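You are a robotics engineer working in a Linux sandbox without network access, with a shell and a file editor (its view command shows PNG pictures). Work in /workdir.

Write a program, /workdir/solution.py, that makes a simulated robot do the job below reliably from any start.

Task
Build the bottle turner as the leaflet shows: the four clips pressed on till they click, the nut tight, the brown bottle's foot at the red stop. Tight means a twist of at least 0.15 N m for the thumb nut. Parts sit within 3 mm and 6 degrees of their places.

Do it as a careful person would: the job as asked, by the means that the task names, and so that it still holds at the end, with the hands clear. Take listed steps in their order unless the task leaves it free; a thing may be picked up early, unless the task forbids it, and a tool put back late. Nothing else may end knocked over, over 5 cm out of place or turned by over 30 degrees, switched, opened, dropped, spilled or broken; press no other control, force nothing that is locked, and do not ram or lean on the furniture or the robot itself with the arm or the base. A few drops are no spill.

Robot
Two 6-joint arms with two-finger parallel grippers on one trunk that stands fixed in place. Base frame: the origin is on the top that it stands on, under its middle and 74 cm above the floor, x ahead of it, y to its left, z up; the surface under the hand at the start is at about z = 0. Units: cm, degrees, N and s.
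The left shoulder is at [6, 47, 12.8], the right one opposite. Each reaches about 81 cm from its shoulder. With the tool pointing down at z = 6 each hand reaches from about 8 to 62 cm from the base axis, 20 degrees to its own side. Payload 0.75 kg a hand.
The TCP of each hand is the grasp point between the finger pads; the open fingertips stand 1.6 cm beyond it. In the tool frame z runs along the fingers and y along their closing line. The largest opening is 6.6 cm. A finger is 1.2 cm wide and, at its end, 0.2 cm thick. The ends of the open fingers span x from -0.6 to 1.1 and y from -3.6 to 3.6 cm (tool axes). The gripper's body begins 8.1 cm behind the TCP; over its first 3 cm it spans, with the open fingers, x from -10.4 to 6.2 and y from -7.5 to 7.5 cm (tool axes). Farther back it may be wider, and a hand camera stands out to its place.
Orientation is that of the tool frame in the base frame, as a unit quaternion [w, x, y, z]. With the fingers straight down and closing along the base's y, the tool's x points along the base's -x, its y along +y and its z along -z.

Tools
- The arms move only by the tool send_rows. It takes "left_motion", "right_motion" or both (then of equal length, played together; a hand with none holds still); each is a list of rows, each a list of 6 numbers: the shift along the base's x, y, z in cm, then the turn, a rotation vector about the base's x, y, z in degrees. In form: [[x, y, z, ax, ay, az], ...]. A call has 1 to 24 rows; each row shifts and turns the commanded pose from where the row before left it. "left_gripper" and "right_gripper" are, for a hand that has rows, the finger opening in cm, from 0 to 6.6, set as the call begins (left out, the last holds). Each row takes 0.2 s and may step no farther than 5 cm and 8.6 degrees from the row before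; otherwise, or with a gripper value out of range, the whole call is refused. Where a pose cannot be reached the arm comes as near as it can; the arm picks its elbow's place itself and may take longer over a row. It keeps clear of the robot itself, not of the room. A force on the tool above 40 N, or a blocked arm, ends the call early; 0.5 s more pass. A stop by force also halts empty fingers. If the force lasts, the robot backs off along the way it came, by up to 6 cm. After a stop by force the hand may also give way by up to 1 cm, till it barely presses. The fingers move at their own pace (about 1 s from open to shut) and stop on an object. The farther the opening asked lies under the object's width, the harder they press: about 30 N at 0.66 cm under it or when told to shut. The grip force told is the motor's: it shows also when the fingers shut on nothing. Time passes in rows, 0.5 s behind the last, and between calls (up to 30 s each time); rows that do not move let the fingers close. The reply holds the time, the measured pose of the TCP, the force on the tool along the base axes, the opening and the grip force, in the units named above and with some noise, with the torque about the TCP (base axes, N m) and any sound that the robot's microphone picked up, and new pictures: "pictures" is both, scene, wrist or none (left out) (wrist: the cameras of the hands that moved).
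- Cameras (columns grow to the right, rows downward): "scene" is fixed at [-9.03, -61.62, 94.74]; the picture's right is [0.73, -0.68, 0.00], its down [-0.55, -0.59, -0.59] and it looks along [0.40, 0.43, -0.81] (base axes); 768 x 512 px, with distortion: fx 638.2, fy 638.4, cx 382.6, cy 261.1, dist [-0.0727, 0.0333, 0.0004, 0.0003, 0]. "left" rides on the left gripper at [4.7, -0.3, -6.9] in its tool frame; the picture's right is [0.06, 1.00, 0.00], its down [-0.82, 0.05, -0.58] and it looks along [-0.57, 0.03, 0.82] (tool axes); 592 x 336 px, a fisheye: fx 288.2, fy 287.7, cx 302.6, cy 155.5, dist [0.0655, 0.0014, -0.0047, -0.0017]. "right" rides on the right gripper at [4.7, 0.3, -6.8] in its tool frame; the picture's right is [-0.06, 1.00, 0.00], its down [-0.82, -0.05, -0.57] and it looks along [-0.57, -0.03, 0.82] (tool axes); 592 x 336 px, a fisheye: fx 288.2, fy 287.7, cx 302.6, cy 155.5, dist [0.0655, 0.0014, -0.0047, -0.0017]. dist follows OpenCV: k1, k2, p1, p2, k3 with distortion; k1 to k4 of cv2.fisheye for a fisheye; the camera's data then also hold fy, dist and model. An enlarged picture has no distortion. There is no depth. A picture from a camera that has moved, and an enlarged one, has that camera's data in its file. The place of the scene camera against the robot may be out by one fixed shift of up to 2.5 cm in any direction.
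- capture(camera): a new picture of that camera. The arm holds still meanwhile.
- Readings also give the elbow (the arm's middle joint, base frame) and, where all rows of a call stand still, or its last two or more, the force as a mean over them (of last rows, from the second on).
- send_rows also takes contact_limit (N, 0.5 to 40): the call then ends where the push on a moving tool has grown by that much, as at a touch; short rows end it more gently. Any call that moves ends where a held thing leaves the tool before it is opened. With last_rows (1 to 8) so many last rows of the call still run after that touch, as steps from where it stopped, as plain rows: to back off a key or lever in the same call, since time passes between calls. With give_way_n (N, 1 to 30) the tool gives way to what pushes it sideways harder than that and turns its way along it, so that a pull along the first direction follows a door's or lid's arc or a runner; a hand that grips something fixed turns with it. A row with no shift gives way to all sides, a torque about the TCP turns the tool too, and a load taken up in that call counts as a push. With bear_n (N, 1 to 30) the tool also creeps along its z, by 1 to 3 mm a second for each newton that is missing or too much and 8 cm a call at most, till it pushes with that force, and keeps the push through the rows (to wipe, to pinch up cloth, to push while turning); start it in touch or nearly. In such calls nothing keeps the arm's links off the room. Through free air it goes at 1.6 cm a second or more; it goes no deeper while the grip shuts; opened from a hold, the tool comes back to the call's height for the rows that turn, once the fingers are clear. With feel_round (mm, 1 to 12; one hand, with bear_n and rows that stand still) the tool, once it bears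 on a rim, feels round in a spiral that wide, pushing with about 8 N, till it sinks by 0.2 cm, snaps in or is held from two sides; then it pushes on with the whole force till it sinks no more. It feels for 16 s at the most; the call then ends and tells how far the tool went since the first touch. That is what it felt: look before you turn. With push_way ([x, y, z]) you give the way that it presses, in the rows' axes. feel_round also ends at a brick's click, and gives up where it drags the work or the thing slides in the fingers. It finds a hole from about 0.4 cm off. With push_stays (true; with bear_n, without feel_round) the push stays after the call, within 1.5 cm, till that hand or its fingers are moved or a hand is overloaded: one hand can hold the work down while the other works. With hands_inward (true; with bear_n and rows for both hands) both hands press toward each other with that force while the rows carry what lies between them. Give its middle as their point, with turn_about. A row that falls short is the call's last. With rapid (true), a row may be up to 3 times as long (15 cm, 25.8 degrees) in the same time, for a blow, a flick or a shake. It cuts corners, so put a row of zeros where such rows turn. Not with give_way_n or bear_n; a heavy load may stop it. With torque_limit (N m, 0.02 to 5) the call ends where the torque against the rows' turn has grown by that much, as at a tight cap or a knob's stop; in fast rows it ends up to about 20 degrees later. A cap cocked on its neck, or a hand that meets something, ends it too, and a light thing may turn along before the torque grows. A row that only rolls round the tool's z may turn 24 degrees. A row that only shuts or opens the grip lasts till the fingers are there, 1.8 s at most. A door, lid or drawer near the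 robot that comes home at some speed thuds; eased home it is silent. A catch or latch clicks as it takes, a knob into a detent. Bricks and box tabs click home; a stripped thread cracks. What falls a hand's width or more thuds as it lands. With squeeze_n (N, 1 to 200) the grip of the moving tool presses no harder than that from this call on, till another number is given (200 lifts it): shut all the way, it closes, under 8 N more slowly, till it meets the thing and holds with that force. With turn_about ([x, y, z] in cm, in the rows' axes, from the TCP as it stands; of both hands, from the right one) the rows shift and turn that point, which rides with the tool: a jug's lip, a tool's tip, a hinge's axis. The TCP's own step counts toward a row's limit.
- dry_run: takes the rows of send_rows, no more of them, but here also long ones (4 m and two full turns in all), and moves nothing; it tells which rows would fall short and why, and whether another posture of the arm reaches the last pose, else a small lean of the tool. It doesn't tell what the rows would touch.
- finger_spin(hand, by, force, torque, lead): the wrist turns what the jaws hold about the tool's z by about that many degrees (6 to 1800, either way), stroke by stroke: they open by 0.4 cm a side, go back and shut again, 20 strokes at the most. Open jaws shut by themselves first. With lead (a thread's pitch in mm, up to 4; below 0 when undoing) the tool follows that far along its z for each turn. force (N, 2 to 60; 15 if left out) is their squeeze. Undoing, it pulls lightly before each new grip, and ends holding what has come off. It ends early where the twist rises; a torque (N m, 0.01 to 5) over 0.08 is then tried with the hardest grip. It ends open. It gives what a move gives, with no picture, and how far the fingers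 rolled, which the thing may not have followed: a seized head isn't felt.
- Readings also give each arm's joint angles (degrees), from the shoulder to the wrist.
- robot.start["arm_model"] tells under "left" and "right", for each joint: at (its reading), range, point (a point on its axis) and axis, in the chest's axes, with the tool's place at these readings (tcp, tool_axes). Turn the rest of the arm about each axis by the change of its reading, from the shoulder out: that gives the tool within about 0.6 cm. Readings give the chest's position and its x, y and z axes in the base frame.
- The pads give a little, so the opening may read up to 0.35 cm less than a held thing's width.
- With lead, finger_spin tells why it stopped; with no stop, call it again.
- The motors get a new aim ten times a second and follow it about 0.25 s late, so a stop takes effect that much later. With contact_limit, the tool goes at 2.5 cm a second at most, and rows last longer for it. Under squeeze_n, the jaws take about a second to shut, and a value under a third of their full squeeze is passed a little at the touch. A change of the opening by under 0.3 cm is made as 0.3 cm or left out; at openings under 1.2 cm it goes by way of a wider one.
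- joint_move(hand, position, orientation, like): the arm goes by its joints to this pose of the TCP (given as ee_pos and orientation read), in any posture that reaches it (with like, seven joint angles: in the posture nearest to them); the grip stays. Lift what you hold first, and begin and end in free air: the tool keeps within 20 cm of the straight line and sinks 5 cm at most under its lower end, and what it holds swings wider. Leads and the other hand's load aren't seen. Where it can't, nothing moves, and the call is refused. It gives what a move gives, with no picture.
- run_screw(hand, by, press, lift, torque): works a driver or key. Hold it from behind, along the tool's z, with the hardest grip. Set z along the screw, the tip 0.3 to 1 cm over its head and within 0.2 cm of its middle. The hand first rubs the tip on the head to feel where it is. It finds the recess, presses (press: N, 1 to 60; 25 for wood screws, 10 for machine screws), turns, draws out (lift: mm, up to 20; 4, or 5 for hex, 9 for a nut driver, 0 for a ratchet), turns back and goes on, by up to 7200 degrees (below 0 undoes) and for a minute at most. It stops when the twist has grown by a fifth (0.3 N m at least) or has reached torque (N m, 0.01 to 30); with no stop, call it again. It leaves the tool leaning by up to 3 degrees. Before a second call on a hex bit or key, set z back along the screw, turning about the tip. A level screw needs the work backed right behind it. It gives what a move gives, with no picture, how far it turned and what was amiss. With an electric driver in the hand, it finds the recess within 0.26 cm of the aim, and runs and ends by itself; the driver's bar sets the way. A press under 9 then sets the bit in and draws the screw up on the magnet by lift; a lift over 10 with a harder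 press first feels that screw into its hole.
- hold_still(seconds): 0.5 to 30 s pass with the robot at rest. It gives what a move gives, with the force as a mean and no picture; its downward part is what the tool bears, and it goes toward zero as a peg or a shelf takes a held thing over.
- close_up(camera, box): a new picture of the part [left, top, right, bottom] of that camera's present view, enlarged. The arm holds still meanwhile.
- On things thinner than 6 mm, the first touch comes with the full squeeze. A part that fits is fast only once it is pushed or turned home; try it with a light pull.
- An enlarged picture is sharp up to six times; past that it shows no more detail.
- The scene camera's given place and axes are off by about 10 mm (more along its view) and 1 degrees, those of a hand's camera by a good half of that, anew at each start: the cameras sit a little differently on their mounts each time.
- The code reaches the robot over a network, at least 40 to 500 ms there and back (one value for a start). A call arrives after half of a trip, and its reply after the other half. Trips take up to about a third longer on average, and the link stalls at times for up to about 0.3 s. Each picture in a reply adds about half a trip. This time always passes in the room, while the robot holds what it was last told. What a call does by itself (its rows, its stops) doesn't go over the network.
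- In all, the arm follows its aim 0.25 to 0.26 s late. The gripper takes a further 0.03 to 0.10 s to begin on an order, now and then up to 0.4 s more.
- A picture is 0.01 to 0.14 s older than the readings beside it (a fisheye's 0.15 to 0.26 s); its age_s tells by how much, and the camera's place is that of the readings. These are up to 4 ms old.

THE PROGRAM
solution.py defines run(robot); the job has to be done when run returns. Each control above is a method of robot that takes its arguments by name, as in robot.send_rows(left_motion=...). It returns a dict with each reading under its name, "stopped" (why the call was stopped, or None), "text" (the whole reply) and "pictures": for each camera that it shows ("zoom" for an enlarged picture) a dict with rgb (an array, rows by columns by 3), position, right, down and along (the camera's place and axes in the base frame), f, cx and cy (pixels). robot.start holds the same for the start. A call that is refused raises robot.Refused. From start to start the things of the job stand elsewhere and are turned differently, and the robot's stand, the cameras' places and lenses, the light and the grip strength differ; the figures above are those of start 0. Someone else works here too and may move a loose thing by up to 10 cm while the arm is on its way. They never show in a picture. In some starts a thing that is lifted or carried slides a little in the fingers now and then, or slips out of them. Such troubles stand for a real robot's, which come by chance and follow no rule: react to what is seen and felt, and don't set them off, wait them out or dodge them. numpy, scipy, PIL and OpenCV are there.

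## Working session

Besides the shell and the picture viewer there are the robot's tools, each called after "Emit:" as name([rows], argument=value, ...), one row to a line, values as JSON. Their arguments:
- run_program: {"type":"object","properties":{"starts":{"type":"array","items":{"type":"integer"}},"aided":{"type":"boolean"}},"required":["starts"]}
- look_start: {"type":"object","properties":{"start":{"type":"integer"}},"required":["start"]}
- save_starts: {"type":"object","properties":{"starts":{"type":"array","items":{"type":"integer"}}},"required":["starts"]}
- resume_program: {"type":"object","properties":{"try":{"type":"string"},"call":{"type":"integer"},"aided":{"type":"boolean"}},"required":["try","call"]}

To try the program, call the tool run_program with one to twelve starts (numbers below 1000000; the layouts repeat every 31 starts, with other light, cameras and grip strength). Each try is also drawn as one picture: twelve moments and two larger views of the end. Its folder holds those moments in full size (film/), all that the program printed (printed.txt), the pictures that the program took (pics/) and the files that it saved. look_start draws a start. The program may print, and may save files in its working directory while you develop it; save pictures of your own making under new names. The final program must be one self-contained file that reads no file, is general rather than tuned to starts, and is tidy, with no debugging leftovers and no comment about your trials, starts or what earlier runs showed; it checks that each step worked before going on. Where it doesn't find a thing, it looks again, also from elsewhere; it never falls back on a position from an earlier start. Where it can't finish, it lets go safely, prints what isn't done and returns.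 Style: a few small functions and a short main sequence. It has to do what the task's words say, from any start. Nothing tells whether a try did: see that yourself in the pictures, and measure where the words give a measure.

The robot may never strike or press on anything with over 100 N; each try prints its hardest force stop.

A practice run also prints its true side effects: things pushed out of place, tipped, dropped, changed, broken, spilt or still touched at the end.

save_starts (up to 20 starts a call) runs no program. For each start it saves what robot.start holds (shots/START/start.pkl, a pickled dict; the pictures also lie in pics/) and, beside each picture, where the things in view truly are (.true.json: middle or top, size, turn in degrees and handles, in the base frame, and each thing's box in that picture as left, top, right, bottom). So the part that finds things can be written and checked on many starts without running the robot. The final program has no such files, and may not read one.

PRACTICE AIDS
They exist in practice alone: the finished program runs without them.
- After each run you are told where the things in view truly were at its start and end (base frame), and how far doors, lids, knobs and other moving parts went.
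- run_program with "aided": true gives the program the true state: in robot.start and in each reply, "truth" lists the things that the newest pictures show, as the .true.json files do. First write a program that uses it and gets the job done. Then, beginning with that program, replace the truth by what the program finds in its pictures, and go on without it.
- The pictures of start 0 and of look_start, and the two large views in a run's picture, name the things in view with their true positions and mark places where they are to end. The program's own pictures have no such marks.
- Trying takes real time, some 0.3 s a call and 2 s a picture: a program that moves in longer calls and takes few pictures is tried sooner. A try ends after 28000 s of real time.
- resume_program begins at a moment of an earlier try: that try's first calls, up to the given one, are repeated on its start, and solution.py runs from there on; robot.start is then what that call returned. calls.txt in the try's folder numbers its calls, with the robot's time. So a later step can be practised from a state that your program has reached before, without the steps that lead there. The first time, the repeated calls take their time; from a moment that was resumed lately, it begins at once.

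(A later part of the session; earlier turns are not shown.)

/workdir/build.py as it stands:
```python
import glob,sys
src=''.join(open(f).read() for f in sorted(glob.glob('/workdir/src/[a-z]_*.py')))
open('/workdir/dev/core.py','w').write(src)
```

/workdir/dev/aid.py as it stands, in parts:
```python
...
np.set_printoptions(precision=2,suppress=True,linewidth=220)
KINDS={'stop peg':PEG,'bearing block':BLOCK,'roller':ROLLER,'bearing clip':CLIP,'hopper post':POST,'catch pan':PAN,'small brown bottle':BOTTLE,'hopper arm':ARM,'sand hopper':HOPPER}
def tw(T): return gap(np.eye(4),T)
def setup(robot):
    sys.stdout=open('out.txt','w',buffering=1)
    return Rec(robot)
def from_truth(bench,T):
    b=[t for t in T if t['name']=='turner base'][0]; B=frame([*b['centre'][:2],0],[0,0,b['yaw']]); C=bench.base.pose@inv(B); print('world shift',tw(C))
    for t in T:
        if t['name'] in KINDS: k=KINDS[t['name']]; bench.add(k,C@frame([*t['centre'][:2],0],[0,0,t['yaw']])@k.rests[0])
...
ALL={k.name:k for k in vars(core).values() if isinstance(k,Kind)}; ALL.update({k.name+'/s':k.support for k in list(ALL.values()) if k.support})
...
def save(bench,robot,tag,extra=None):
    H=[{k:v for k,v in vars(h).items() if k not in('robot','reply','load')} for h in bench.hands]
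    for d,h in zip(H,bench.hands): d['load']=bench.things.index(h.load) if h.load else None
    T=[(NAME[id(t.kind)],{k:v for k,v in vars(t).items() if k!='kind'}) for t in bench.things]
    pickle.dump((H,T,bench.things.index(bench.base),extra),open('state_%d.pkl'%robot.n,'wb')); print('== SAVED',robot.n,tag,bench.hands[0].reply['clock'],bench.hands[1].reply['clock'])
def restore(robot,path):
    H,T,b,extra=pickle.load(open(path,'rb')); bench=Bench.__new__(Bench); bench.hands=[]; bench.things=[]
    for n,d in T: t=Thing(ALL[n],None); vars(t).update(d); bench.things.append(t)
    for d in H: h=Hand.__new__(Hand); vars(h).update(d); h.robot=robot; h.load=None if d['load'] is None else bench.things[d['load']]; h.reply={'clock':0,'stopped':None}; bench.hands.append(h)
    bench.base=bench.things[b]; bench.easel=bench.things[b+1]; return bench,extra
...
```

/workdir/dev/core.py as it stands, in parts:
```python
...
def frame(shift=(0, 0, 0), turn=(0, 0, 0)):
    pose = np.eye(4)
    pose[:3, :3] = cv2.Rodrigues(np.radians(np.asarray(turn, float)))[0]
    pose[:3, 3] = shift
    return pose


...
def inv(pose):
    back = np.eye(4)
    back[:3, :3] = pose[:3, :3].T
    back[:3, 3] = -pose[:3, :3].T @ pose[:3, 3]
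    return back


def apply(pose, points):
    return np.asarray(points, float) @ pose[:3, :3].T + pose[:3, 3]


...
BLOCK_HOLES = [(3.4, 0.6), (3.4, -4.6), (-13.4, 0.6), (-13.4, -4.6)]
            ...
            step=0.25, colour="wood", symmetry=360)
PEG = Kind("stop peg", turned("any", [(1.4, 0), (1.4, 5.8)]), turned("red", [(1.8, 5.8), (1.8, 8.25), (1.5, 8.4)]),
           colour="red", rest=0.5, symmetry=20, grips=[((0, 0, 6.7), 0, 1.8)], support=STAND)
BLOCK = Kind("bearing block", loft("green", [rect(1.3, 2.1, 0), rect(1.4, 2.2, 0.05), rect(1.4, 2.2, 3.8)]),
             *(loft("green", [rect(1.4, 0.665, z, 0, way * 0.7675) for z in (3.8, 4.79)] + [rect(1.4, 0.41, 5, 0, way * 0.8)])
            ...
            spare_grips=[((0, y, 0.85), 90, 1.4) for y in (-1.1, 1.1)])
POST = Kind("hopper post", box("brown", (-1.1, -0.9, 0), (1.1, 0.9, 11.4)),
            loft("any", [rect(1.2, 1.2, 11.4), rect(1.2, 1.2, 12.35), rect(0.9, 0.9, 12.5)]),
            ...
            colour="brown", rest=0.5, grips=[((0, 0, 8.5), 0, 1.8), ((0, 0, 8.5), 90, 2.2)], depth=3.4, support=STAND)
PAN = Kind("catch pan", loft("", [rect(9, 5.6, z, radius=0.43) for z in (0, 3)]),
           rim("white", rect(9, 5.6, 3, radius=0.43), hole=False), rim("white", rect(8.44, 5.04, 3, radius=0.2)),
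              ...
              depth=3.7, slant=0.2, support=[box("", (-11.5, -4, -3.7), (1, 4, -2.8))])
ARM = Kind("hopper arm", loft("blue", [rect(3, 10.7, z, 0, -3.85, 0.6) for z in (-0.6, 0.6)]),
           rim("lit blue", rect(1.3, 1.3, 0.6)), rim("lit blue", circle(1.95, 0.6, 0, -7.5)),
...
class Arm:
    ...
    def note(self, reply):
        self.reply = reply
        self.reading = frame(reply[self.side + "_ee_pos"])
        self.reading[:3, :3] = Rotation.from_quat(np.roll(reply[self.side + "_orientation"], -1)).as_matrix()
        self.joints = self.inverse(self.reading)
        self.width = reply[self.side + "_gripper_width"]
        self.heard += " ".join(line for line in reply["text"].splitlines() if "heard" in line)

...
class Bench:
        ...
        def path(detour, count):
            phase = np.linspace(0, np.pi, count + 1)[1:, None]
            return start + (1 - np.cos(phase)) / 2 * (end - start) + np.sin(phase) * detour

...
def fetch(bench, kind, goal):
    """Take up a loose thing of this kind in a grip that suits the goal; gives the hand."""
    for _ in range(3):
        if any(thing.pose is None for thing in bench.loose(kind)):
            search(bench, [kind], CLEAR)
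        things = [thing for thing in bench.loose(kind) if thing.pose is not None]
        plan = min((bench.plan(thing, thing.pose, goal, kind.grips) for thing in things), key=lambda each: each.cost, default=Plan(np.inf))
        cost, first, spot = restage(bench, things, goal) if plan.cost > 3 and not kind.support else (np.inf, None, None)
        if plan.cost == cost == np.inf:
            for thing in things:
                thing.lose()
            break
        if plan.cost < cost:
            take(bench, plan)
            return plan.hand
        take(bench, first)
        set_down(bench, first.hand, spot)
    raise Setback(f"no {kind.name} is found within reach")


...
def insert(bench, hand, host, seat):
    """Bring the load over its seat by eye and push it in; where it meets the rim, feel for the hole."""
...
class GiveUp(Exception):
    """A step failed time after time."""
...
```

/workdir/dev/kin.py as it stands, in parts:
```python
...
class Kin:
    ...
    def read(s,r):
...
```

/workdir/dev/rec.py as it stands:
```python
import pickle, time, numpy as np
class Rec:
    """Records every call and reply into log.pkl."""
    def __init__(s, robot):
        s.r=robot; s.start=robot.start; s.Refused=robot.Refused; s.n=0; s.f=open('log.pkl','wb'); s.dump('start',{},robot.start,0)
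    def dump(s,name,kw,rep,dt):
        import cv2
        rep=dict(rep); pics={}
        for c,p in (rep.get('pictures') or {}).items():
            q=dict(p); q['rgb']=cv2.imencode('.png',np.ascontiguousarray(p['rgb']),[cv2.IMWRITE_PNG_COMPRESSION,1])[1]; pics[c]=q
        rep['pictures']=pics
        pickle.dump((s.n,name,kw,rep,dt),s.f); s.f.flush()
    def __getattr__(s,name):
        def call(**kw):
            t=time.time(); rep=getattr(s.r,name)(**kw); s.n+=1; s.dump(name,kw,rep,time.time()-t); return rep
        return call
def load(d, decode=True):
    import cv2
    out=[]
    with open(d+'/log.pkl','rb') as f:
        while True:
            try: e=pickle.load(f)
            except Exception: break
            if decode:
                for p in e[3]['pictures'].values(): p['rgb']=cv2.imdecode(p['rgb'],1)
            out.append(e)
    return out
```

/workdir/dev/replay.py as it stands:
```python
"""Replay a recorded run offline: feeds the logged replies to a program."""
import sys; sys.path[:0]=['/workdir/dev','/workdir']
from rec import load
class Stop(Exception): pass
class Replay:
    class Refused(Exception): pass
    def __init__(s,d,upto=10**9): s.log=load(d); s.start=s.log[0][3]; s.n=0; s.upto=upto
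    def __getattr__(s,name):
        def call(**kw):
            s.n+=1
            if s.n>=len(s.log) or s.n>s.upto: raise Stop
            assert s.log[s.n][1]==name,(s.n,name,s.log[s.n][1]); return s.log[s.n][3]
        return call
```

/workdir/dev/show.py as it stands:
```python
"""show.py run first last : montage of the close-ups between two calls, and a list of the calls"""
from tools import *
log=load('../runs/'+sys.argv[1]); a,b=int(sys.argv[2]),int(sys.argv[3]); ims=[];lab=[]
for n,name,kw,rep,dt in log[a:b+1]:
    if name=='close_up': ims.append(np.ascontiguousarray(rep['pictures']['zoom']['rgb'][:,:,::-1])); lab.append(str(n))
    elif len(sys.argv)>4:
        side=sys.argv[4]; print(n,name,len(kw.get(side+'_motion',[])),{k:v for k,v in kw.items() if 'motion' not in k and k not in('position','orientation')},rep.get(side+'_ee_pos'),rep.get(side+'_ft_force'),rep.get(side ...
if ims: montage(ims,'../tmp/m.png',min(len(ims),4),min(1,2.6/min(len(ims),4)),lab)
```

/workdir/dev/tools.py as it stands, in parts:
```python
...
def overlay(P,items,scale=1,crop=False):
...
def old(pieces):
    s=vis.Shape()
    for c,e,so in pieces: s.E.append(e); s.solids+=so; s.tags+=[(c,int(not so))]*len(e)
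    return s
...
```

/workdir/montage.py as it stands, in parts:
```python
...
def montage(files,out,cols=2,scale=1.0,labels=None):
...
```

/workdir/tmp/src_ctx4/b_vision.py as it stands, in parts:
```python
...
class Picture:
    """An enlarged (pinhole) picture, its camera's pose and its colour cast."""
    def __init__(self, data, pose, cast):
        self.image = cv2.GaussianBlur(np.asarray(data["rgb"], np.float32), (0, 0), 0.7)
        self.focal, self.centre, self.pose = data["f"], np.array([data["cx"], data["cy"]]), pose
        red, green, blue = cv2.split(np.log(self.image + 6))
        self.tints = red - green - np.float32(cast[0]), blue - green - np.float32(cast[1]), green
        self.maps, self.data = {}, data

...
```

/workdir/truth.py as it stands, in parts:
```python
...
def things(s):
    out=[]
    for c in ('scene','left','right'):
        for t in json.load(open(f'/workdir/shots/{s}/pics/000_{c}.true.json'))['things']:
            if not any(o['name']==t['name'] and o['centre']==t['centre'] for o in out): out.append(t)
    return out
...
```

```bash
cd /workdir && cat > dev/drive.py <<'E'
from aid import *
import traceback,time
NOM={'stop peg':[(-11,-2,5.4)],'bearing block':[(x,y,3.7) for x,y in BLOCK_HOLES],'roller':[(-5,.6,5.4),(-5,-4.6,5.4)],'bearing clip':[(x,y,6.05) for x,y in BLOCK_HOLES],
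 'hopper post':[(7.8,5.5,7.9)],'catch pan':[(10,-2,2.7)],'small brown bottle':[(.05,-2,8.85)],'hopper arm':[(7.8,1.65,13.2)],'sand hopper':[(7.8,-2,14.4)]}
def judge(T):
    b=[t for t in T if t['name']=='turner base'][0]; B=frame([*b['centre'][:2],0],[0,0,b['yaw']]); out=[]
    for t in T:
        if t['name'] in NOM:
            c=apply(inv(B),t['centre']); d=min((c-n for n in NOM[t['name']]),key=np.linalg.norm); yaw=(t['yaw']-b['yaw']+45)%90-45
            out.append('%s %s%s t%s%s'%(t['name'].split()[-1][:4],','.join('%.0f'%(x*10) for x in d),'' if t['name'] in('stop peg','sand hopper') else ' y%.0f'%yaw,t.get('tilt'),' !!' if np.linalg.norm(d)>.3 else ''))
    print('JUDGE(mm)',len(out),'; '.join(out))
def go(robot,state=None,stop=99):
    robot=setup(robot); done=[]; count=[0]; orig=core.persist; t0=time.time()
    if state:
        bench,done=restore(robot,'/workdir/runs/'+state); robot.n=int(state.split('_')[-1][:-4])
        for h in bench.hands: h.note(robot.start if 'right_ee_pos' in robot.start else robot.hold_still(seconds=.5))
        core.Bench=lambda robot: bench
    def persist(bench,step,*args):
        k=count[0]; count[0]+=1
        if k<len(done): return None if done[k] is None else bench.things[done[k]]
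        if k>=stop: raise core.GiveUp('dev stop')
        save(bench,robot,'%d %s'%(k,step.__name__),list(done))
        r=orig(bench,step,*args); done.append(bench.things.index(r) if isinstance(r,Thing) else None); return r
    core.persist=persist
    try: core.run(robot)
    except Exception: traceback.print_exc(file=sys.stdout)
    T=robot.capture(camera='scene').get('truth')
    if T: judge(T)
    print('real %.0f s'%(time.time()-t0))
E
cat > solution.py <<'E'
import sys; sys.path.insert(0,'/workdir/dev')
from drive import go
def run(robot): go(robot)
E
sed -i 's/if plan.cost > 3 and not kind.support/if plan.cost > 3.5 and not kind.support/; s/if plan.cost < cost:/if plan.cost < cost + 1:/' src/i_work.py && python3 build.py
cd dev && python3 - <<'E'
# dry check for name errors with a fake robot that just obeys
import pyflakes
E
python3 -m py_compile core.py drive.py && echo ok
```

```text
okTraceback (most recent call last):
  File "<stdin>", line 2, in <module>
ModuleNotFoundError: No module named 'pyflakes'
```

Emit:
run_program(starts=[3,12], aided=true)

```text
start 3: the program ran to its end; ended at 801 s after 484 calls; force stops 1, the hardest at 40 N; side effects: turner post is still touched; picture: runs/027_start3/film.png
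truly, at the start (base frame, cm): turner base middle [31.5, 2.6, 2.3], turned -102.0 degrees; bearing block middle [30.1, 50.1, 2.5], turned -117.0 degrees; bearing block middle [29.2, 42.6, 2.5], turned -73.0 degrees; bearing block middle [30.5, 24.2, 2.5], turned -90.0 degrees; bearing block middle [29.0, 28.6, 2.5], turned -86.0 degrees; roller middle [41.5, 41.3, 2.3], turned -113.0 degrees; roller middle [47.4, 38.8, 2.3], turned -113.0 degrees; small brown bottle middle [44.1, -35.2, 3.7], turned -82.0 degrees; stop peg middle [34.6, -24.4, 4.7], turned 83.0 degrees; hopper post middle [33.7, -31.0, 7.2], turned -97.0 degrees; hopper arm middle [21.3, -36.8, 0.6], turned -167.0 degrees; sand hopper middle [32.7, -38.7, 3.7], turned 83.0 degrees; catch pan middle [23.7, -22.0, 1.5], turned -84.0 degrees; bearing clip middle [14.7, 33.6, 0.7], turned -108.0 degrees; bearing clip middle [29.3, 32.9, 0.7], turned -118.0 degrees; bearing clip middle [24.2, 37.7, 0.7], turned -93.0 degrees
truly, at the end (base frame, cm): turner base middle [31.3, 2.6, 2.3], turned -103.0 degrees; bearing block middle [29.8, 16.7, 3.7], turned -103.0 degrees; bearing block middle [34.9, 15.5, 3.7], turned -103.0 degrees; bearing block middle [26.1, 0.3, 3.7], turned -103.0 degrees; bearing block middle [31.1, -0.8, 3.7], turned -103.0 degrees; roller middle [33.0, 7.4, 5.4], turned 77.0 degrees; roller middle [27.9, 8.4, 5.4], turned 77.0 degrees; small brown bottle middle [44.1, -35.2, 3.7], turned -82.0 degrees; stop peg middle [31.8, 13.8, 5.4], turned 156.0 degrees; hopper post middle [23.3, -40.2, 24.1], turned -161.0 degrees; hopper arm middle [21.3, -36.8, 0.6], turned -167.0 degrees; sand hopper middle [32.6, -38.7, 3.7], turned 83.0 degrees; catch pan middle [27.1, -6.7,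 2.7], turned -103.0 degrees; bearing clip middle [31.1, -0.8, 6.0], turned 78.0 degrees; bearing clip middle [34.9, 15.5, 6.0], turned -103.0 degrees; bearing clip middle [26.1, 0.3, 6.0], turned -103.0 degrees

start 12: the program ran to its end; ended at 453 s after 215 calls; force stops 0; side effects: turner stop is still touched; picture: runs/027_start12/film.png
truly, at the start (base frame, cm): turner base middle [32.5, 5.6, 2.3], turned -84.0 degrees; bearing block middle [18.1, 34.1, 2.5], turned -77.0 degrees; bearing block middle [18.2, 27.2, 2.5], turned -125.0 degrees; bearing block middle [35.6, 38.2, 2.5], turned -76.0 degrees; bearing block middle [43.9, 25.1, 2.5], turned -78.0 degrees; roller middle [43.8, 39.2, 2.3], turned -88.0 degrees; roller middle [50.2, 39.4, 2.3], turned -88.0 degrees; small brown bottle middle [54.3, -32.3, 3.7], turned -73.0 degrees; stop peg middle [36.4, -22.3, 4.7], turned 79.0 degrees; hopper post middle [35.1, -28.9, 7.2], turned -101.0 degrees; hopper arm middle [26.2, -29.0, 0.6], turned 179.0 degrees; sand hopper middle [33.7, -36.6, 3.7], turned 79.0 degrees; catch pan middle [15.0, -20.4, 1.5], turned -98.0 degrees; bearing clip middle [35.7, 44.9, 0.7], turned -84.0 degrees; bearing clip middle [33.5, 26.3, 0.7], turned -86.0 degrees; bearing clip middle [23.0, 33.0, 0.7], turned -86.0 degrees
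truly, at the end (base frame, cm): turner base middle [32.5, 5.6, 2.3], turned -84.0 degrees; bearing block middle [33.5, 2.2, 3.7], turned -84.0 degrees; bearing block middle [31.7, 18.9, 3.7], turned -84.0 degrees; bearing block middle [26.5, 18.4, 3.7], turned -84.0 degrees; bearing block middle [28.3, 1.7, 3.7], turned -84.0 degrees; roller middle [43.8, 39.2, 2.3], turned -88.0 degrees; roller middle [50.2, 39.4, 2.3], turned -88.0 degrees; small brown bottle middle [54.3, -32.3, 3.7], turned -73.0 degrees; stop peg middle [23.0, -40.8, 24.8], turned 114.0 degrees; hopper post middle [35.1, -28.9, 7.2], turned -101.0 degrees; hopper arm middle [26.2, -29.0, 0.6], turned 179.0 degrees; sand hopper middle [33.6, -36.6, 3.7], turned 79.0 degrees; catch pan middle [15.0, -20.4, 1.5], turned -98.0 degrees; bearing clip middle [35.7, 44.9, 0.7], turned -84.0 degrees; bearing clip middle [33.5, 26.3, 0.7], turned -86.0 degrees; bearing clip middle [23.0, 33.0, 0.7], turned -86.0 degrees
```

```bash
cd /workdir
grep -n "== \|Setback\|LOST\|JUDGE\|real\|Not done" runs/027_start3/out.txt | grep -v SAVED | cut -c1-400 | head -70; echo; sed -n '/SAVED.* 14 /,$p' runs/027_start3/out.txt | head -40 | cut -c1-200
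```

```text
16:== take bearing block left cost 0.1 lean 6 2.2 [28.95 28.5   0.  ] 76.4 30
23:== insert bearing block effort 0.0 38
42:== take bearing block left cost 0.1 lean 0 2.2 [30.46 24.07  0.  ] 127.6 56
49:== insert bearing block effort 0.0 64
67:== take bearing block left cost 0.0 lean 0 1.4 [29.26 42.6   0.  ] 163.7 80
74:== insert bearing block effort 0.0 89
92:== take bearing block left cost 0.1 lean 0 1.4 [30.17 50.08  0.  ] 199.4 105
99:== insert bearing block effort 0.0 115
117:== take stop peg right cost 1.1 lean 29 1.8 [ 34.3  -24.59   0.5 ] 82.1 130
124:== insert stop peg effort 0.1 141
142:== take roller left cost 0.4 lean 0 2.8 [41.44 40.99  2.3 ] 243.0 159
149:== insert roller effort 0.0 170
168:== take roller left cost 0.4 lean 0 2.8 [47.37 38.52  2.3 ] 329.5 186
175:== insert roller effort 0.0 195
194:== take clip left cost 1.9 lean 12 2.9 [35.09 24.77  0.  ] 369.7 210
201:== insert clip effort 1.4 218
229:== take clip left cost 2.2 lean 12 2.9 [29.31 32.82  0.  ] 407.7 238
236:== insert clip effort 1.8 246
264:== take clip left cost 1.0 lean 0 2.9 [24.17 37.71  0.  ] 449.4 267
271:== insert clip effort 0.7 276
297:== take clip left cost 2.7 lean 18 2.9 [14.62 33.6   0.  ] 491.9 297
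304:== insert clip effort 1.0 306
332:== take catch pan right cost 0.4 lean 0 5.6 [ 23.49 -22.19   0.  ] 292.3 329
339:== insert catch pan effort 0.4 339
357:== take hopper post right cost 0.1 lean 0 1.8 [ 33.54 -31.27   0.5 ] 586.6 354
364:== insert hopper post effort 0.0 366
381:Setback: the hopper post didn't go in.
382:== insert hopper post effort 0.0 380
398:Setback: the hopper post didn't go in.
399:== insert hopper post effort 0.0 395
414:Setback: the hopper post didn't go in.
415:== insert hopper post effort 0.0 413
416:Setback: the hand was held up on its way.
417:== insert hopper post effort 0.0 415
433:Setback: the hopper post didn't go in.
434:== insert hopper post effort 0.0 431
452:Setback: the hopper post didn't go in.
453:== insert hopper post effort 0.0 450
471:Setback: the hopper post didn't go in.
472:== insert hopper post effort 0.0 464
489:Setback: the hopper post didn't go in.
490:Not done: the hopper post didn't go in.
491:JUDGE(mm) 15 bloc -0,-0,0 y0 t0; bloc 0,0,0 y0 t0; bloc 0,1,0 y0 t0; bloc -0,-0,0 y0 t0; roll -1,-0,0 y0 t11; roll 1,-0,0 y0 t11; bott 339,230,-51 y21 t0 !!; peg -0,-0,0 t0; post 357,-37,162 y32 t12 !!; arm 328,-25,-126 y26 t0 !!; hopp 321,126,-107 t0 !!; pan 0,-0,0 y0 t0; clip -0,-0,-0 y1 t0; clip 0,0,-0 y0 t0; clip 0,1,-0 y0 t0
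492:real 532 s

== SAVED 354 14 mount 552.4 586.6
== take hopper post right cost 0.1 lean 0 1.8 [ 33.54 -31.27   0.5 ] 586.6 354
see 0.70 0.70 277 [-0.21  0.18  0.18  0.18  0.25 -0.35]
  settle 1 [ 0.02 -0.11 -0.22]
see 0.70 0.68 362 [ 0.01 -0.03 -0.02  0.    0.1   0.08]
  settle 1 [-0.16 -0.03 -0.06]
  settle 3 [-0.01 -0.13 -0.03]
grip 1.71 [ 0.16  0.02  0.03 -0.2   0.22  0.26]
== insert hopper post effort 0.0 366
held 0.67 0.67 589 [-0.03 -0.11 -0.07  0.81 -0.12  0.02] 
base 0.99 0.98 630 [-0.07  0.11  0.02  0.11  0.27  0.16]
  settle 1 [0.06 0.04 0.03]
held 0.67 0.49 589 [ 0.   -0.   -0.   -0.    0.    0.03] 
base 0.90 0.87 839 [-0.    0.01  0.02  0.16  0.35  0.11]
  settle 1 [ 0.01 -0.01  0.19]
held 0.67 0.65 589 [ 0.    0.    0.   -0.02  0.01 -0.02] 
base 0.89 0.86 827 [ 0.02 -0.03  0.01  0.25  0.39 -0.  ]
  settle 1 [ 0.02  0.01 -0.09]
  lower 2.74 [ 0.02 -0.11  2.68 -0.15 -0.11  0.13] [1.6, 1.4, 4.8]  
  lower 1.58 [-0.   -0.06  1.58 -0.06 -0.19 -0.05] [1.8, 1.2, 4.1]  
  lower 0.48 [-0.02 -0.08  0.46 -0.13 -0.13 -0.01] [1.8, -0.1, 4.5]  
  lower -0.50 [ 0.25 -0.15  0.27 -0.37 -0.81 -0.12] [5.5, 6.1, 19.7]  
held 0.58 0.42 600 [ 0.24  0.1  -0.03 -0.65  1.57  0.04] 
base 0.85 0.87 706 [ 0.07  0.02 -0.01  0.22 -0.09 -0.26]
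in [-0.04  0.02  0.29  0.64  0.75  0.09]
Setback: the hopper post didn't go in.
== insert hopper post effort 0.0 380
held 0.66 0.51 612 [-0.04 -0.02  0.    0.15 -0.28 -0.11] 
base 1.00 0.98 636 [-0.07 -0.   -0.02  0.08  0.31  0.12]
  settle 1 [0.05 0.09 0.04]
held 0.66 0.49 612 [ 0.   -0.    0.    0.01  0.01  0.1 ] 
base 0.97 0.96 642 [-0.    0.02  0.01  0.17  0.35  0.03]
  settle 2 [ 0.09 -0.04  0.01]
held 0.65 0.49 612 [-0.    0.   -0.   -0.   -0.   -0.03] 
base 0.93 0.93 668 [-0.01 -0.02  0.08  0.19  0.33 -0.04]
  settle 3 [-0.02  0.05  0.05]
  lower 2.60 [-0.04 -0.05  2.51 -0.06  0.17  0.07] [2.0, 2.5, 4.8]  
  lower 1.41 [-0.07 -0.07  1.18 -0.14  0.23 -0.09] [-1.4, -1.9, 2.2]  
  lower 0.08 [ 0.04 -0.12  0.19 -0.24 -0.11 -0.05] [4.2, 5.8, 14.7]  
held 0.59 0.40 601 [ 0.06  0.01 -0.01 -0.07  0.37  0.01] 
```

```bash
cd /workdir && sed -n '/SAVED.* 6 /,$p' runs/027_start12/out.txt | head -40 | cut -c1-200
```

```text
== SAVED 127 6 mount 244.6 100.3
== take stop peg right cost 1.4 lean 36 1.8 [ 35.93 -23.04   0.5 ] 100.3 127
see 1.00 0.79 193 [ 0.15  0.12 -0.27  0.25  0.19 -1.64]
  settle 1 [-0.02  0.09 -0.08]
see 1.00 0.78 245 [-0.06  0.03  0.1   0.09 -0.01 -0.82]
  settle 1 [ 0.03 -0.01  0.03]
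  settle 1 [0.04 0.   0.13]
grip 1.66 [-0.13  0.05 -0.06 -0.13 -0.25  0.29]
== insert stop peg effort 0.0 137
held 0.63 0.62 194 [ 0.1   0.02 -0.15  0.19  0.17  0.75] 
base 1.00 1.00 314 [-0.1   0.08 -0.08  0.05  0.2  -0.11]
  settle 1 [0.01 0.16 0.15]
held 0.62 0.61 194 [-0.01 -0.01  0.    0.33 -0.05  0.31] 
base 1.00 0.99 415 [-0.02 -0.02 -0.07  0.04  0.2  -0.11]
  settle 1 [-0.07  0.01 -0.11]
held 0.64 0.64 194 [ 0.01  0.   -0.01  0.23  0.09  0.37] 
base 1.00 0.99 432 [ 0.05 -0.02 -0.09  0.13  0.31  0.13]
  settle 3 [-0.04 -0.03 -0.04]
  lower 0.49 [ 0.41  0.1   1.07  0.08 -0.91 -0.1 ] [3.2, 4.0, 9.3]  
  lower -0.03 [ 0.6   0.11  1.04  0.17 -1.6   0.01] [5.4, 14.3, 12.8]  
  feel [ 1.04  0.09 -0.3  -0.18 -1.76 -0.17] stopped in row 3 (right hand): it sank and bears again, or is held from two sides; the commanded pose is now the measured one 
held 0.60 0.60 177 [-0.09 -0.   -0.2   0.17  2.44 -0.2 ] 
base 0.89 0.90 621 [ 0.04 -0.01 -0.11  0.24  0.55  0.21]
in [ 0.93  0.15 -0.1  -0.8   0.62 -0.39]
Setback: the stop peg didn't go in.
== insert stop peg effort 0.0 153
held 0.61 0.61 195 [ 0.18 -0.15 -0.19  0.58  1.59 -0.98] 
base 1.00 1.00 330 [-0.12  0.05 -0.05 -0.03  0.12 -0.37]
  settle 1 [ 0.06 -0.04 -0.04]
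held 0.60 0.59 194 [-0.03 -0.    0.03 -0.01 -0.31 -0.  ] 
base 1.00 1.00 375 [-0.06 -0.03 -0.11 -0.11  0.11 -0.14]
  settle 1 [ 0.04 -0.06  0.07]
held 0.61 0.61 195 [ 0.15  0.02 -0.15 -0.06  1.41  0.17] 
base 0.99 0.98 514 [ 0.23 -0.02 -0.11  0.16  0.22  0.42]
  settle 1 [-0.04  0.    0.1 ]
  lower 0.35 [ 0.38 -0.    1.11  0.06 -1.2  -0.12] [3.7, 9.1, 9.8]  
  feel [ 1.14 -0.01 -0.3  -0.75 -3.   -1.01] stopped in row 3 (right hand): it sank and bears again, or is held from two sides; the commanded pose is now the measured one 
held 0.57 0.59 197 [-0.68  0.22  0.18 -0.86 -3.1   1.52] 
base 0.84 0.85 725 [-0.03 -0.05 -0.07  0.17  0.58  0.13]
in [ 1.73  0.23  0.    0.6  -6.25 -1.63]
```

```bash
cd /workdir/dev && cat > ov.py <<'E'
"""ov.py RUN call call ... : close-ups with the outlines of the fits that the program made on them (needs fits.pkl)"""
from aid import *
from tools import overlay,montage,load
run=sys.argv[1]; want=[int(a) for a in sys.argv[2:] if a.isdigit()]; crop=[a for a in sys.argv[2:] if a.startswith('c')]
log={e[0]:e for e in load('../runs/'+run,False)}; F={}
with open('../runs/%s/fits.pkl'%run,'rb') as f:
    while True:
        try: n,name,cam,pose,score,cast=pickle.load(f)
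        except Exception: break
        F.setdefault(n,{}); old=F[n].get(name)
        if old is None or score>old[2]+.07: F[n][name]=(cam,pose,score,cast)
ims=[];lab=[]
for n in want:
    while log[n][1]!='close_up': n+=1
    d=dict(log[n][3]['pictures']['zoom']); d['rgb']=cv2.imdecode(d['rgb'],1); fs=F.get(n,{})
    cam,_,_,cast=next(iter(fs.values())) if fs else (np.eye(4),0,0,(0,0)); P=Picture(d,cam,cast)
    items=[(ALL[k].shape,v[1]) for k,v in fs.items() if not(crop and k in('base','leaflet'))]
    ims.append(overlay(P,items,3,int(crop[0][1:])) if crop else overlay(P,items,1)); lab.append(str(n))
montage(ims,'../tmp/m.png',min(len(ims),4 if crop else 3),1 if crop else min(1,2.3/min(len(ims),3)),lab)
E
python3 - <<'E'
s=open('drive.py').read()
s=s.replace("    core.persist=persist\n","""    core.persist=persist; fits=open('fits.pkl','wb'); fit0=core.fit; names={id(k.shape):n for n,k in ALL.items()}
    def fit(picture,shape,*a):
        r=fit0(picture,shape,*a)
        if id(shape) in names: pickle.dump((robot.n,names[id(shape)],picture.pose,r.pose,r.score,picture.cast),fits); fits.flush()
        return r
    core.fit=fit
""")
open('drive.py','w').write(s)
s=open('../src/b_vision.py').read()
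s=s.replace("self.maps, self.data = {}, data","self.maps, self.data, self.cast = {}, data, cast"); open('../src/b_vision.py','w').write(s)
E
cat > refit.py <<'E'
"""refit.py RUN : replay a run offline with the present code, to write fits.pkl (works while the call sequence is the same)"""
import sys,os; sys.path.insert(0,'/workdir/dev')
import drive,aid
from replay import Replay,Stop
run=sys.argv[1]; os.makedirs('/workdir/tmp/replay',exist_ok=True); os.chdir('/workdir/tmp/replay')
R=Replay('/workdir/runs/'+run,int(sys.argv[3]) if len(sys.argv)>3 else 10**9); state=None
if len(sys.argv)>2 and sys.argv[2]!='0':
    state=run+'/state_%s.pkl'%sys.argv[2]; n=int(sys.argv[2]); k=[e[0] for e in R.log].index(n); R.n=k
    R.start=[e[3] for e in R.log[:k+1] if 'right_ee_pos' in e[3]][-1]
aid.Rec.dump=lambda *a:None
try: drive.go(R,state)
except (Stop,AssertionError): pass
os.system('cp fits.pkl /workdir/runs/%s/'%run)
E
cd .. && python3 build.py && cd dev && python3 refit.py 027_start12 127 152; python3 refit.py 027_start3 354 380; tail -3 ../tmp/replay/out.txt;  python3 ov.py 027_start12 128 138 142 151 && cp ../tmp/m.png ../tmp/m1.png; python3 ov.py 027_start3 356 367 379
```

```text
    if s.n>=len(s.log) or s.n>s.upto: raise Stop
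                                      ^^^^^^^^^^
replay.Stop
```

View /workdir/tmp/m1.png

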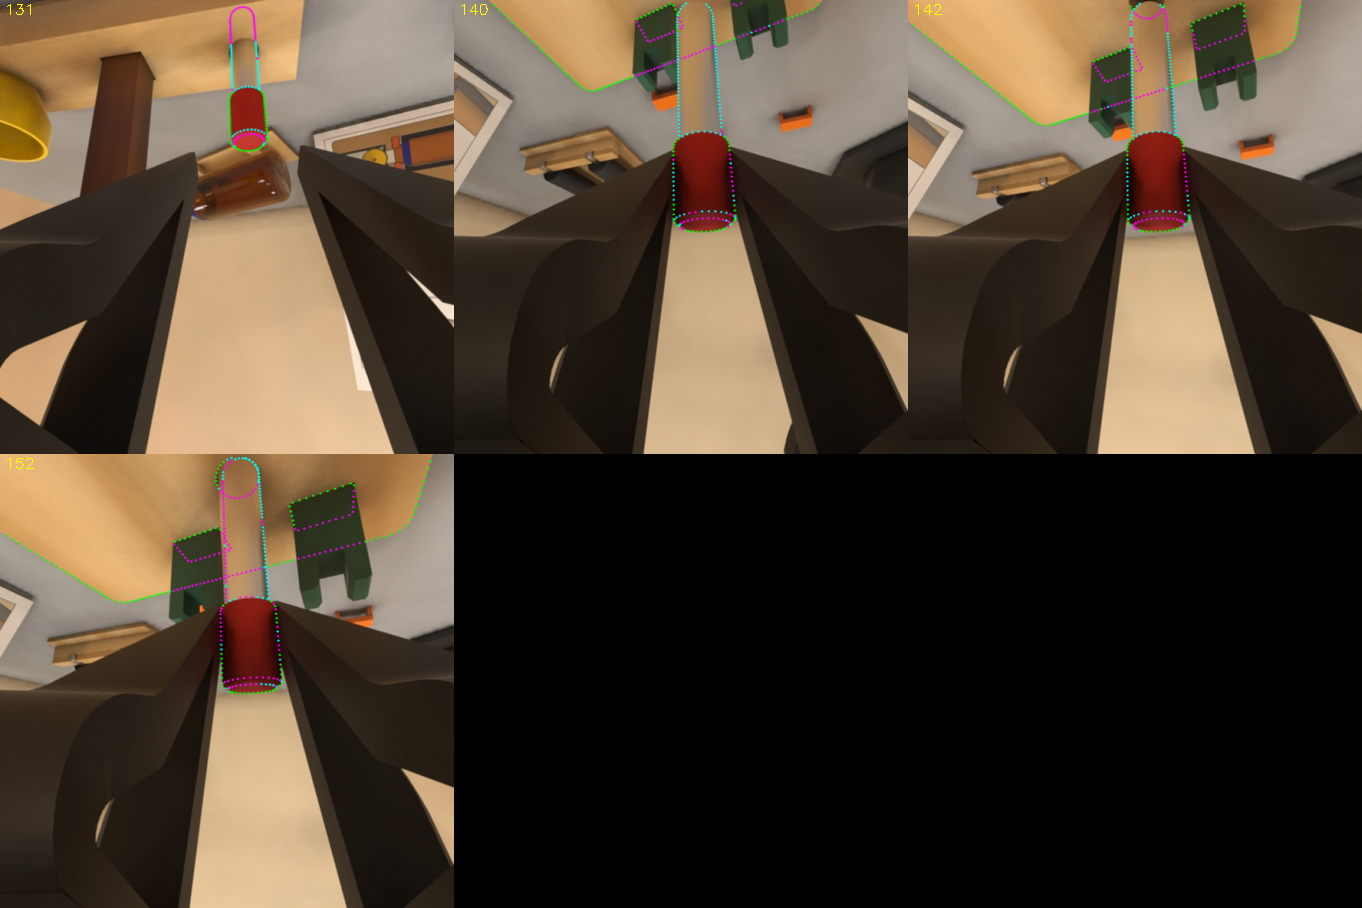

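View /workdir/tmp/m.png

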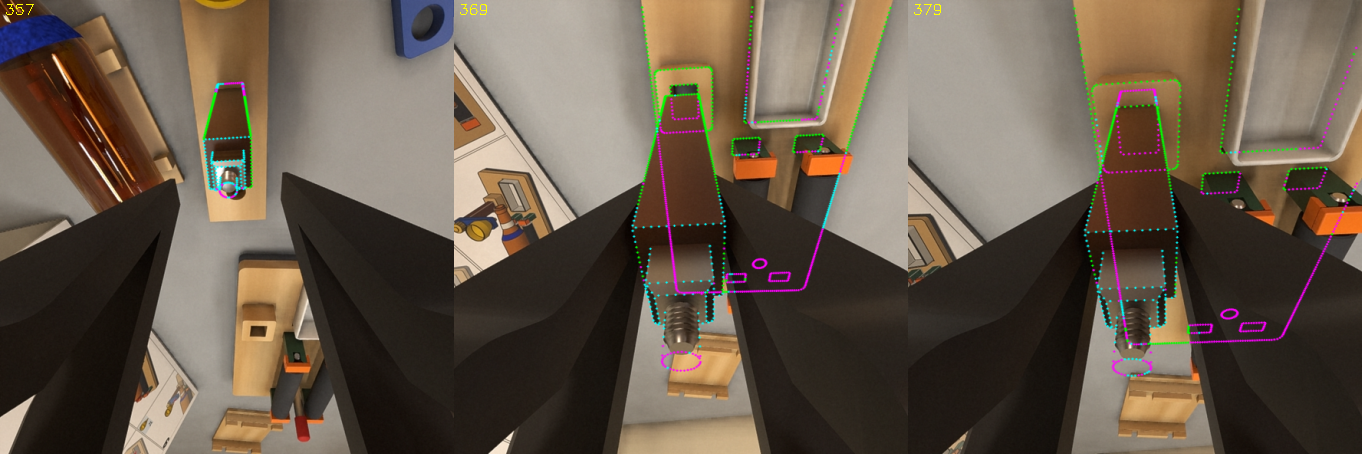

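```bash
cd /workdir/dev && cat > tr.py <<'E'
"""tr.py RUN a b name : true pose of a thing in the base's frame, at each picture"""
from aid import *
from rec import load
log=load('../runs/'+sys.argv[1],False); a,b=int(sys.argv[2]),int(sys.argv[3]); B=None
for n,name,kw,rep,dt in log:
    T=rep.get('truth') or []
    for t in T:
        if t['name']=='turner base': B=frame([*t['centre'][:2],0],[0,0,t['yaw']])
    if a<=n<=b and (name=='close_up' or len(sys.argv)>5):
        for t in T:
            if sys.argv[4] in t['name']: print(n,name,apply(inv(B),t['centre']),t['yaw'],t['tilt'],t['foot_top_z'],tw(B)[[0,1,5]])
E
python3 tr.py 027_start12 128 153 peg all; python3 tr.py 027_start3 366 398 post; python3 show.py 027_start12 146 152 right
```

```text
128 send_rows [28.15  0.96  4.7 ] 79.0 0 [0.5, 8.9] [ 32.5   5.6 -84. ]
129 send_rows [28.15  0.96  4.7 ] 79.0 0 [0.5, 8.9] [ 32.5   5.6 -84. ]
130 send_rows [28.15  0.96  4.7 ] 79.0 0 [0.5, 8.9] [ 32.5   5.6 -84. ]
131 close_up [28.15  0.96  4.7 ] 79.0 0 [0.5, 8.9] [ 32.5   5.6 -84. ]
132 send_rows [28.15  0.96  4.7 ] 79.0 0 [0.5, 8.9] [ 32.5   5.6 -84. ]
133 close_up [28.15  0.96  4.7 ] 79.0 0 [0.5, 8.9] [ 32.5   5.6 -84. ]
134 send_rows [28.15  0.96  4.7 ] 79.0 0 [0.5, 8.9] [ 32.5   5.6 -84. ]
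135 send_rows [28.15  0.96  4.7 ] 79.0 0 [0.5, 8.9] [ 32.5   5.6 -84. ]
136 send_rows [28.25  0.95  4.7 ] 79.0 0 [0.5, 8.9] [ 32.5   5.6 -84. ]
137 send_rows [28.15  0.96  8.8 ] 79.0 1 [4.6, 13.1] [ 32.5   5.6 -84. ]
138 send_rows [-6.17 -1.26 21.7 ] 163.0 6 [17.4, 26.0] [ 32.5   5.6 -84. ]
139 send_rows [-10.91  -2.37  10.9 ] 175.0 0 [6.7, 15.1] [ 32.5   5.6 -84. ]
140 close_up [-10.91  -2.37  10.9 ] 175.0 0 [6.7, 15.1] [ 32.5   5.6 -84. ]
141 send_rows [-10.79  -2.18   8.  ] 175.0 1 [3.8, 12.2] [ 32.5   5.6 -84. ]
142 close_up [-10.79  -2.18   8.  ] 175.0 1 [3.8, 12.2] [ 32.5   5.6 -84. ]
143 send_rows [-10.89  -2.17   7.6 ] 175.0 1 [3.4, 11.8] [ 32.5   5.6 -84. ]
144 close_up [-10.89  -2.17   7.6 ] 175.0 1 [3.4, 11.8] [ 32.5   5.6 -84. ]
145 send_rows [-10.89  -2.17   6.6 ] 176.0 2 [2.4, 10.8] [ 32.5   5.6 -84. ]
146 send_rows [-10.59  -2.21   7.2 ] 176.0 2 [3.0, 11.5] [ 32.5   5.6 -84. ]
147 send_rows [-10.68  -2.1    7.3 ] 175.0 2 [3.1, 11.6] [ 32.5   5.6 -84. ]
148 send_rows [-10.78  -2.08   7.  ] 176.0 2 [2.8, 11.3] [ 32.5   5.6 -84. ]
149 send_rows [-10.99  -2.16   6.6 ] 176.0 4 [2.3, 10.8] [ 32.5   5.6 -84. ]
150 send_rows [-11.09  -2.15   6.6 ] 176.0 4 [2.3, 10.8] [ 32.5   5.6 -84. ]
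151 send_rows [-11.47  -2.01   5.4 ] 177.0 8 [1.1, 9.7] [ 32.5   5.6 -84. ]
152 close_up [-11.47  -2.01   5.4 ] 177.0 8 [1.1, 9.7] [ 32.5   5.6 -84. ]
153 send_rows [-11.38  -2.12   9.6 ] 176.0 6 [5.4, 13.9] [ 32.5   5.6 -84. ]
369 close_up [ 7.96  5.37 15.1 ] -102.0 1 [8.4, 21.8] [  31.5    2.6 -102. ]
371 close_up [ 7.86  5.35 12.5 ] -102.0 0 [5.8, 19.2] [  31.5    2.6 -102. ]
373 close_up [ 7.74  5.43 11.6 ] -102.0 0 [4.9, 18.3] [  31.5    2.6 -102. ]
379 close_up [7.72 5.53 7.9 ] -102.0 1 [1.2, 14.6] [  31.5    2.6 -102. ]
382 close_up [ 7.84  5.45 15.1 ] -102.0 1 [8.4, 21.8] [  31.5    2.6 -102. ]
384 close_up [ 7.84  5.45 12.4 ] -102.0 0 [5.7, 19.1] [  31.5    2.6 -102. ]
387 close_up [ 7.76  5.33 11.8 ] -102.0 0 [5.1, 18.5] [  31.5    2.6 -102. ]
394 close_up [7.74 5.43 7.9 ] -102.0 0 [1.2, 14.6] [  31.5    2.6 -102. ]
397 close_up [ 7.98  5.27 14.9 ] -102.0 0 [8.2, 21.6] [  31.5    2.6 -102. ]
146 send_rows 2 {} [28.69, 16.23, 11.31] [0.9, 0.3, -5.5] 1.66  
147 send_rows 2 {} [28.87, 16.34, 11.39] [-4.3, -10.6, 0.3] 1.66  
148 send_rows 2 {} [28.82, 16.44, 11.12] [-3.3, -9.2, -0.8] 1.66  
149 send_rows 4 {} [28.76, 16.7, 10.61] [3.2, 4.0, 9.3] 1.66  
150 send_rows 4 {} [28.8, 16.79, 10.58] [5.4, 14.3, 12.8] 1.66  
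151 send_rows 3 {'bear_n': 10, 'feel_round': 4, 'push_way': [0, 0, -1]} [28.88, 17.2, 9.24] [-2.5, -8.2, -0.6] 1.66 stopped in row 3 (right hand): it sank and bears again, or is held from two sides; the commanded pose is now the measured one 
```

```bash
cd /workdir && cat runs/027_start3/out.txt runs/027_start12/out.txt | awk '/== insert/{n++; if($3!="hopper" && !($3=="stop" && n>10)) p=1; else p=0; if(p)print $3,$4} p&&/lower|feel|press|^in|final/{print}' | cut -c1-130 | head -110
```

```text
bearing block
  lower 0.36 [ 0.16  0.03  0.88  0.23 -0.49 -0.12] [1.7, -2.6, 4.0]  
  lower -0.22 [ 0.14  0.04  0.32  0.04 -0.34 -0.05] [1.3, -2.1, 4.1]  
  lower -0.50 [ 0.16  0.02  0.03  0.04 -0.34 -0.06] [2.5, -3.7, 6.3]  
in [-0.05 -0.03  0.03  0.08  0.53 -0.11]
final 0.71 0.69 244 [-0.06 -0.02  0.1  -0.1  -0.2   0.11]
bearing block
  lower 0.42 [ 0.11  0.03  0.6   0.2  -0.34 -0.29] [1.4, -3.1, 4.4]  
  lower -0.50 [ 0.17  0.01  0.05  0.29 -0.42 -0.31] [2.8, -7.2, 15.3]  
in [ 0.02 -0.01  0.03  0.33  0.31 -0.28]
final 0.73 0.69 230 [-0.04 -0.01  0.12 -0.02 -0.02 -0.11]
bearing block
  lower 0.44 [0.04 0.09 0.41 0.1  0.11 0.01] [1.1, -0.2, 4.3]  
  lower -0.50 [ 0.04  0.14 -0.05  0.21  0.12 -0.  ] [-0.7, 0.1, 17.5]  
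in [ 0.02 -0.    0.01 -0.29  0.11  0.08]
final 0.83 0.75 232 [ 0.03  0.05  0.1   0.28 -0.03  0.05]
bearing block
  lower 0.46 [ 0.04  0.19  1.07  0.59 -0.25  0.06] [1.3, 1.1, 12.9]  
  feel [ 0.01  0.21  0.01  0.68 -0.14  0.03] stopped in row 3 (left hand): it sank and bears again, or is held from two sides; the
in [ 0.02  0.09 -0.01 -0.2  -0.04 -0.02]
final 0.85 0.73 229 [0.02 0.09 0.08 0.13 0.04 0.07]
stop peg
  lower 0.33 [ 0.1  -0.09  0.38 -0.02 -0.24  0.04] [-2.1, -6.0, 2.1]  
  lower -0.50 [ 0.11 -0.03 -0.15  0.08 -0.13 -0.06] [1.2, 1.7, 8.2]  
in [ 0.04  0.02 -0.04 -0.08 -0.18  0.35]
final 1.00 0.79 193 [-0.05  0.01 -0.13 -0.27 -0.35  1.17]
roller effort
  lower 1.44 [0.09 0.03 1.38 0.06 0.03 0.05] [0.1, -1.1, 2.2]  
  lower 0.28 [ 0.12 -0.02  0.23 -0.1   0.01 -0.06] [1.1, -1.4, 2.5]  
  lower -0.50 [ 0.07  0.1   0.01  0.56 -0.08 -0.15] [-2.8, 4.2, 10.5]  
in [-0.07  0.06 -0.02  0.41  0.11 -0.07]
final 0.93 0.95 706 [-0.05  0.03 -0.01 -0.23  0.25 -0.02]
roller effort
  lower 1.53 [ 0.08  0.02  1.52  0.02  0.03 -0.19] [1.3, -1.9, 2.5]  
  lower 0.42 [0.07 0.05 0.36 0.01 0.02 0.01] [-0.1, -1.9, 2.7]  
  lower -0.50 [ 0.03  0.15 -0.    0.42 -0.02  0.09] [1.9, -3.2, 16.9]  
in [-0.06  0.1  -0.01  0.4   0.09  0.13]
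final 0.80 0.88 701 [-0.03  0.07 -0.02 -0.09  0.19  0.01]
clip effort
  lower 0.37 [ 0.01  0.01  0.36  0.27 -0.09  0.2 ] [2.0, -1.7, 4.0]  
  lower -0.50 [ 0.12  0.15  0.01  0.65 -0.53  0.04] [1.5, -2.5, 16.1]  
in [ 0.02  0.07  0.03  0.37 -0.51 -0.34]
  press 12 [-0.01 -0.04  0.01] [-0.28 -0.02  0.01] [1.9, -1.7, 12.4]  
  press 20 [ 0.    0.01 -0.02] [-0.05 -0.13  0.01] [0.2, -3.1, 23.6]  
  press 26 [-0.01  0.03 -0.03] [-0.19  0.05  0.01] [2.6, -5.0, 26.8]  
  press 32 [-0.05  0.06 -0.09] [ 0.04 -0.06 -0.15] [-0.7, -1.0, 28.5]  
  press 38 [-0.04  0.08 -0.18] [ 0.04 -0.06  0.  ] [4.0, -6.0, 35.5]  heard: snap
final 0.86 0.66 250 [ 0.02 -0.02 -0.1  -1.11 -1.44 -0.67]
clip effort
  lower 0.33 [ 0.05 -0.04  0.3  -0.05 -0.01  0.18] [-1.6, 0.4, 1.9]  
  lower -0.50 [ 0.08  0.06 -0.02  0.24 -0.38  0.02] [1.7, -2.5, 14.6]  
in [ 0.01  0.06  0.01  0.27 -0.67 -0.06]
  press 12 [ 0.02 -0.07 -0.04] [-0.15 -0.17 -0.12] [5.7, -6.7, 13.2]  
  press 20 [-0.12  0.19  0.02] [ 0.01 -0.19 -0.13] [8.5, -10.7, 14.3]  
  press 26 [-0.09  0.05 -0.05] [-0.06 -0.09  0.2 ] [-7.3, 4.9, 25.4]  
  press 32 [-0.06  0.05 -0.13] [0.22 0.29 0.19] [-7.5, 3.3, 29.6]  
  press 38 [-0.06  0.06 -0.23] [ 0.4   0.42 -0.14] [-4.8, 2.9, 32.6]  heard: snap
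final 0.92 0.69 249 [-0.01 -0.03 -0.07 -1.01 -1.21 -0.59]
clip effort
  lower 0.32 [ 0.02  0.11  0.33  0.21  0.09 -0.1 ] [-0.3, -3.1, 4.6]  
  lower -0.50 [ 0.16  0.13  0.05  0.45 -0.54 -0.12] [3.7, -10.5, 15.1]  
in [ 0.01  0.07  0.08  0.16  0.01 -0.52]
  press 12 [ 0.02 -0.12 -0.05] [-0.22  0.01 -0.19] [4.0, -11.2, 13.4]  
  press 20 [ 0.01  0.12 -0.03] [-0.4  -0.14 -0.13] [5.4, -11.6, 13.2]  
  press 26 [-0.05 -0.07 -0.14] [-0.31 -0.07 -0.12] [-4.2, 11.0, 22.7]  heard: snap
final 0.88 0.67 200 [ 0.07  0.02 -0.26  0.66 -0.04 -0.45]
clip effort
  lower 0.47 [ 0.05 -0.    0.45 -0.01 -0.03 -0.07] [0.7, -3.4, 3.8]  
  lower -0.50 [ 0.22  0.04 -0.03  0.13 -0.59 -0.01] [3.1, -6.4, 10.7]  
in [ 0.1   0.02  0.02  0.24 -1.   -0.12]
  press 12 [0.06 0.11 0.01] [ 0.03 -0.13  0.02] [6.4, -10.8, 12.7]  
  press 20 [-0.02  0.17 -0.02] [ 0.38  0.16 -0.01] [-1.3, 4.1, 19.2]  
  press 26 [-0.01  0.14 -0.02] [ 0.69 -0.05 -0.15] [-4.8, 9.1, 23.4]  
  press 32 [-0.02  0.15 -0.08] [ 0.77 -0.14 -0.22] [-2.2, 6.1, 27.8]  
  press 38 [ 0.    0.21 -0.22] [ 1.17 -0.1  -0.22] [-3.4, 6.9, 31.3]  heard: snap
final 0.98 0.75 175 [ 0.1  -0.02 -0.22 -0.27 -1.11  0.7 ]
catch pan
  lower 0.40 [ 0.04 -0.05  0.45 -0.18 -0.27 -0.3 ] [1.4, 1.5, 4.3]  
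  lower -0.50 [ 0.1  -0.08 -0.06 -0.16 -0.28 -0.26] [1.6, 2.0, 17.4]  
in [ 0.02  0.02 -0.06 -0.3  -0.09 -0.18]
final 0.87 0.81 1599 [-0.05 -0.01 -0.05  0.38 -0.19 -0.08]
bearing block
  lower 0.50 [ 0.04  0.05  0.4   0.09 -0.1  -0.07] [2.1, -3.8, 4.9]  
  lower -0.50 [ 0.05  0.07  0.1   0.25 -0.42  0.06] [3.6, -6.1, 17.9]  
in [-0.    0.01  0.05  0.1   0.16  0.11]
final 0.72 0.69 207 [-0.03 -0.01  0.13 -0.33  0.07 -0.  ]
bearing block
  lower 0.63 [ 0.08 -0.02  1.15  0.28 -0.22  0.04] [3.8, -5.5, 16.5]  
  lower 0.05 [ 0.01  0.05  0.08 -0.01 -0.21  0.13] [2.8, -7.4, 10.3]  
in [-0.    0.    0.07 -0.14  0.5   0.14]
final 0.73 0.66 208 [-0.03 -0.01  0.12 -0.01  0.02 -0.13]
bearing block
  lower 0.49 [ 0.   -0.04  0.44 -0.22  0.1  -0.08] [1.0, -0.6, 3.3]  
  lower -0.50 [ 0.05  0.01  0.    0.02 -0.23 -0.15] [-0.2, -1.9, 17.4]  
in [ 0.04  0.01 -0.01 -0.45 -0.2   0.2 ]
final 0.82 0.72 209 [0.03 0.04 0.11 0.29 0.07 0.29]
bearing block
  lower 0.53 [-0.02  0.05  0.53  0.18  0.03 -0.15] [2.1, -1.8, 4.0]  
  lower -0.50 [ 0.04  0.04  0.08  0.12 -0.2  -0.11] [-1.3, 2.0, 23.3]  
in [-0.02  0.    0.08 -0.11  0.46 -0.12]
final 0.75 0.69 211 [-0.03 -0.02  0.12 -0.33 -0.01 -0.1 ]
```

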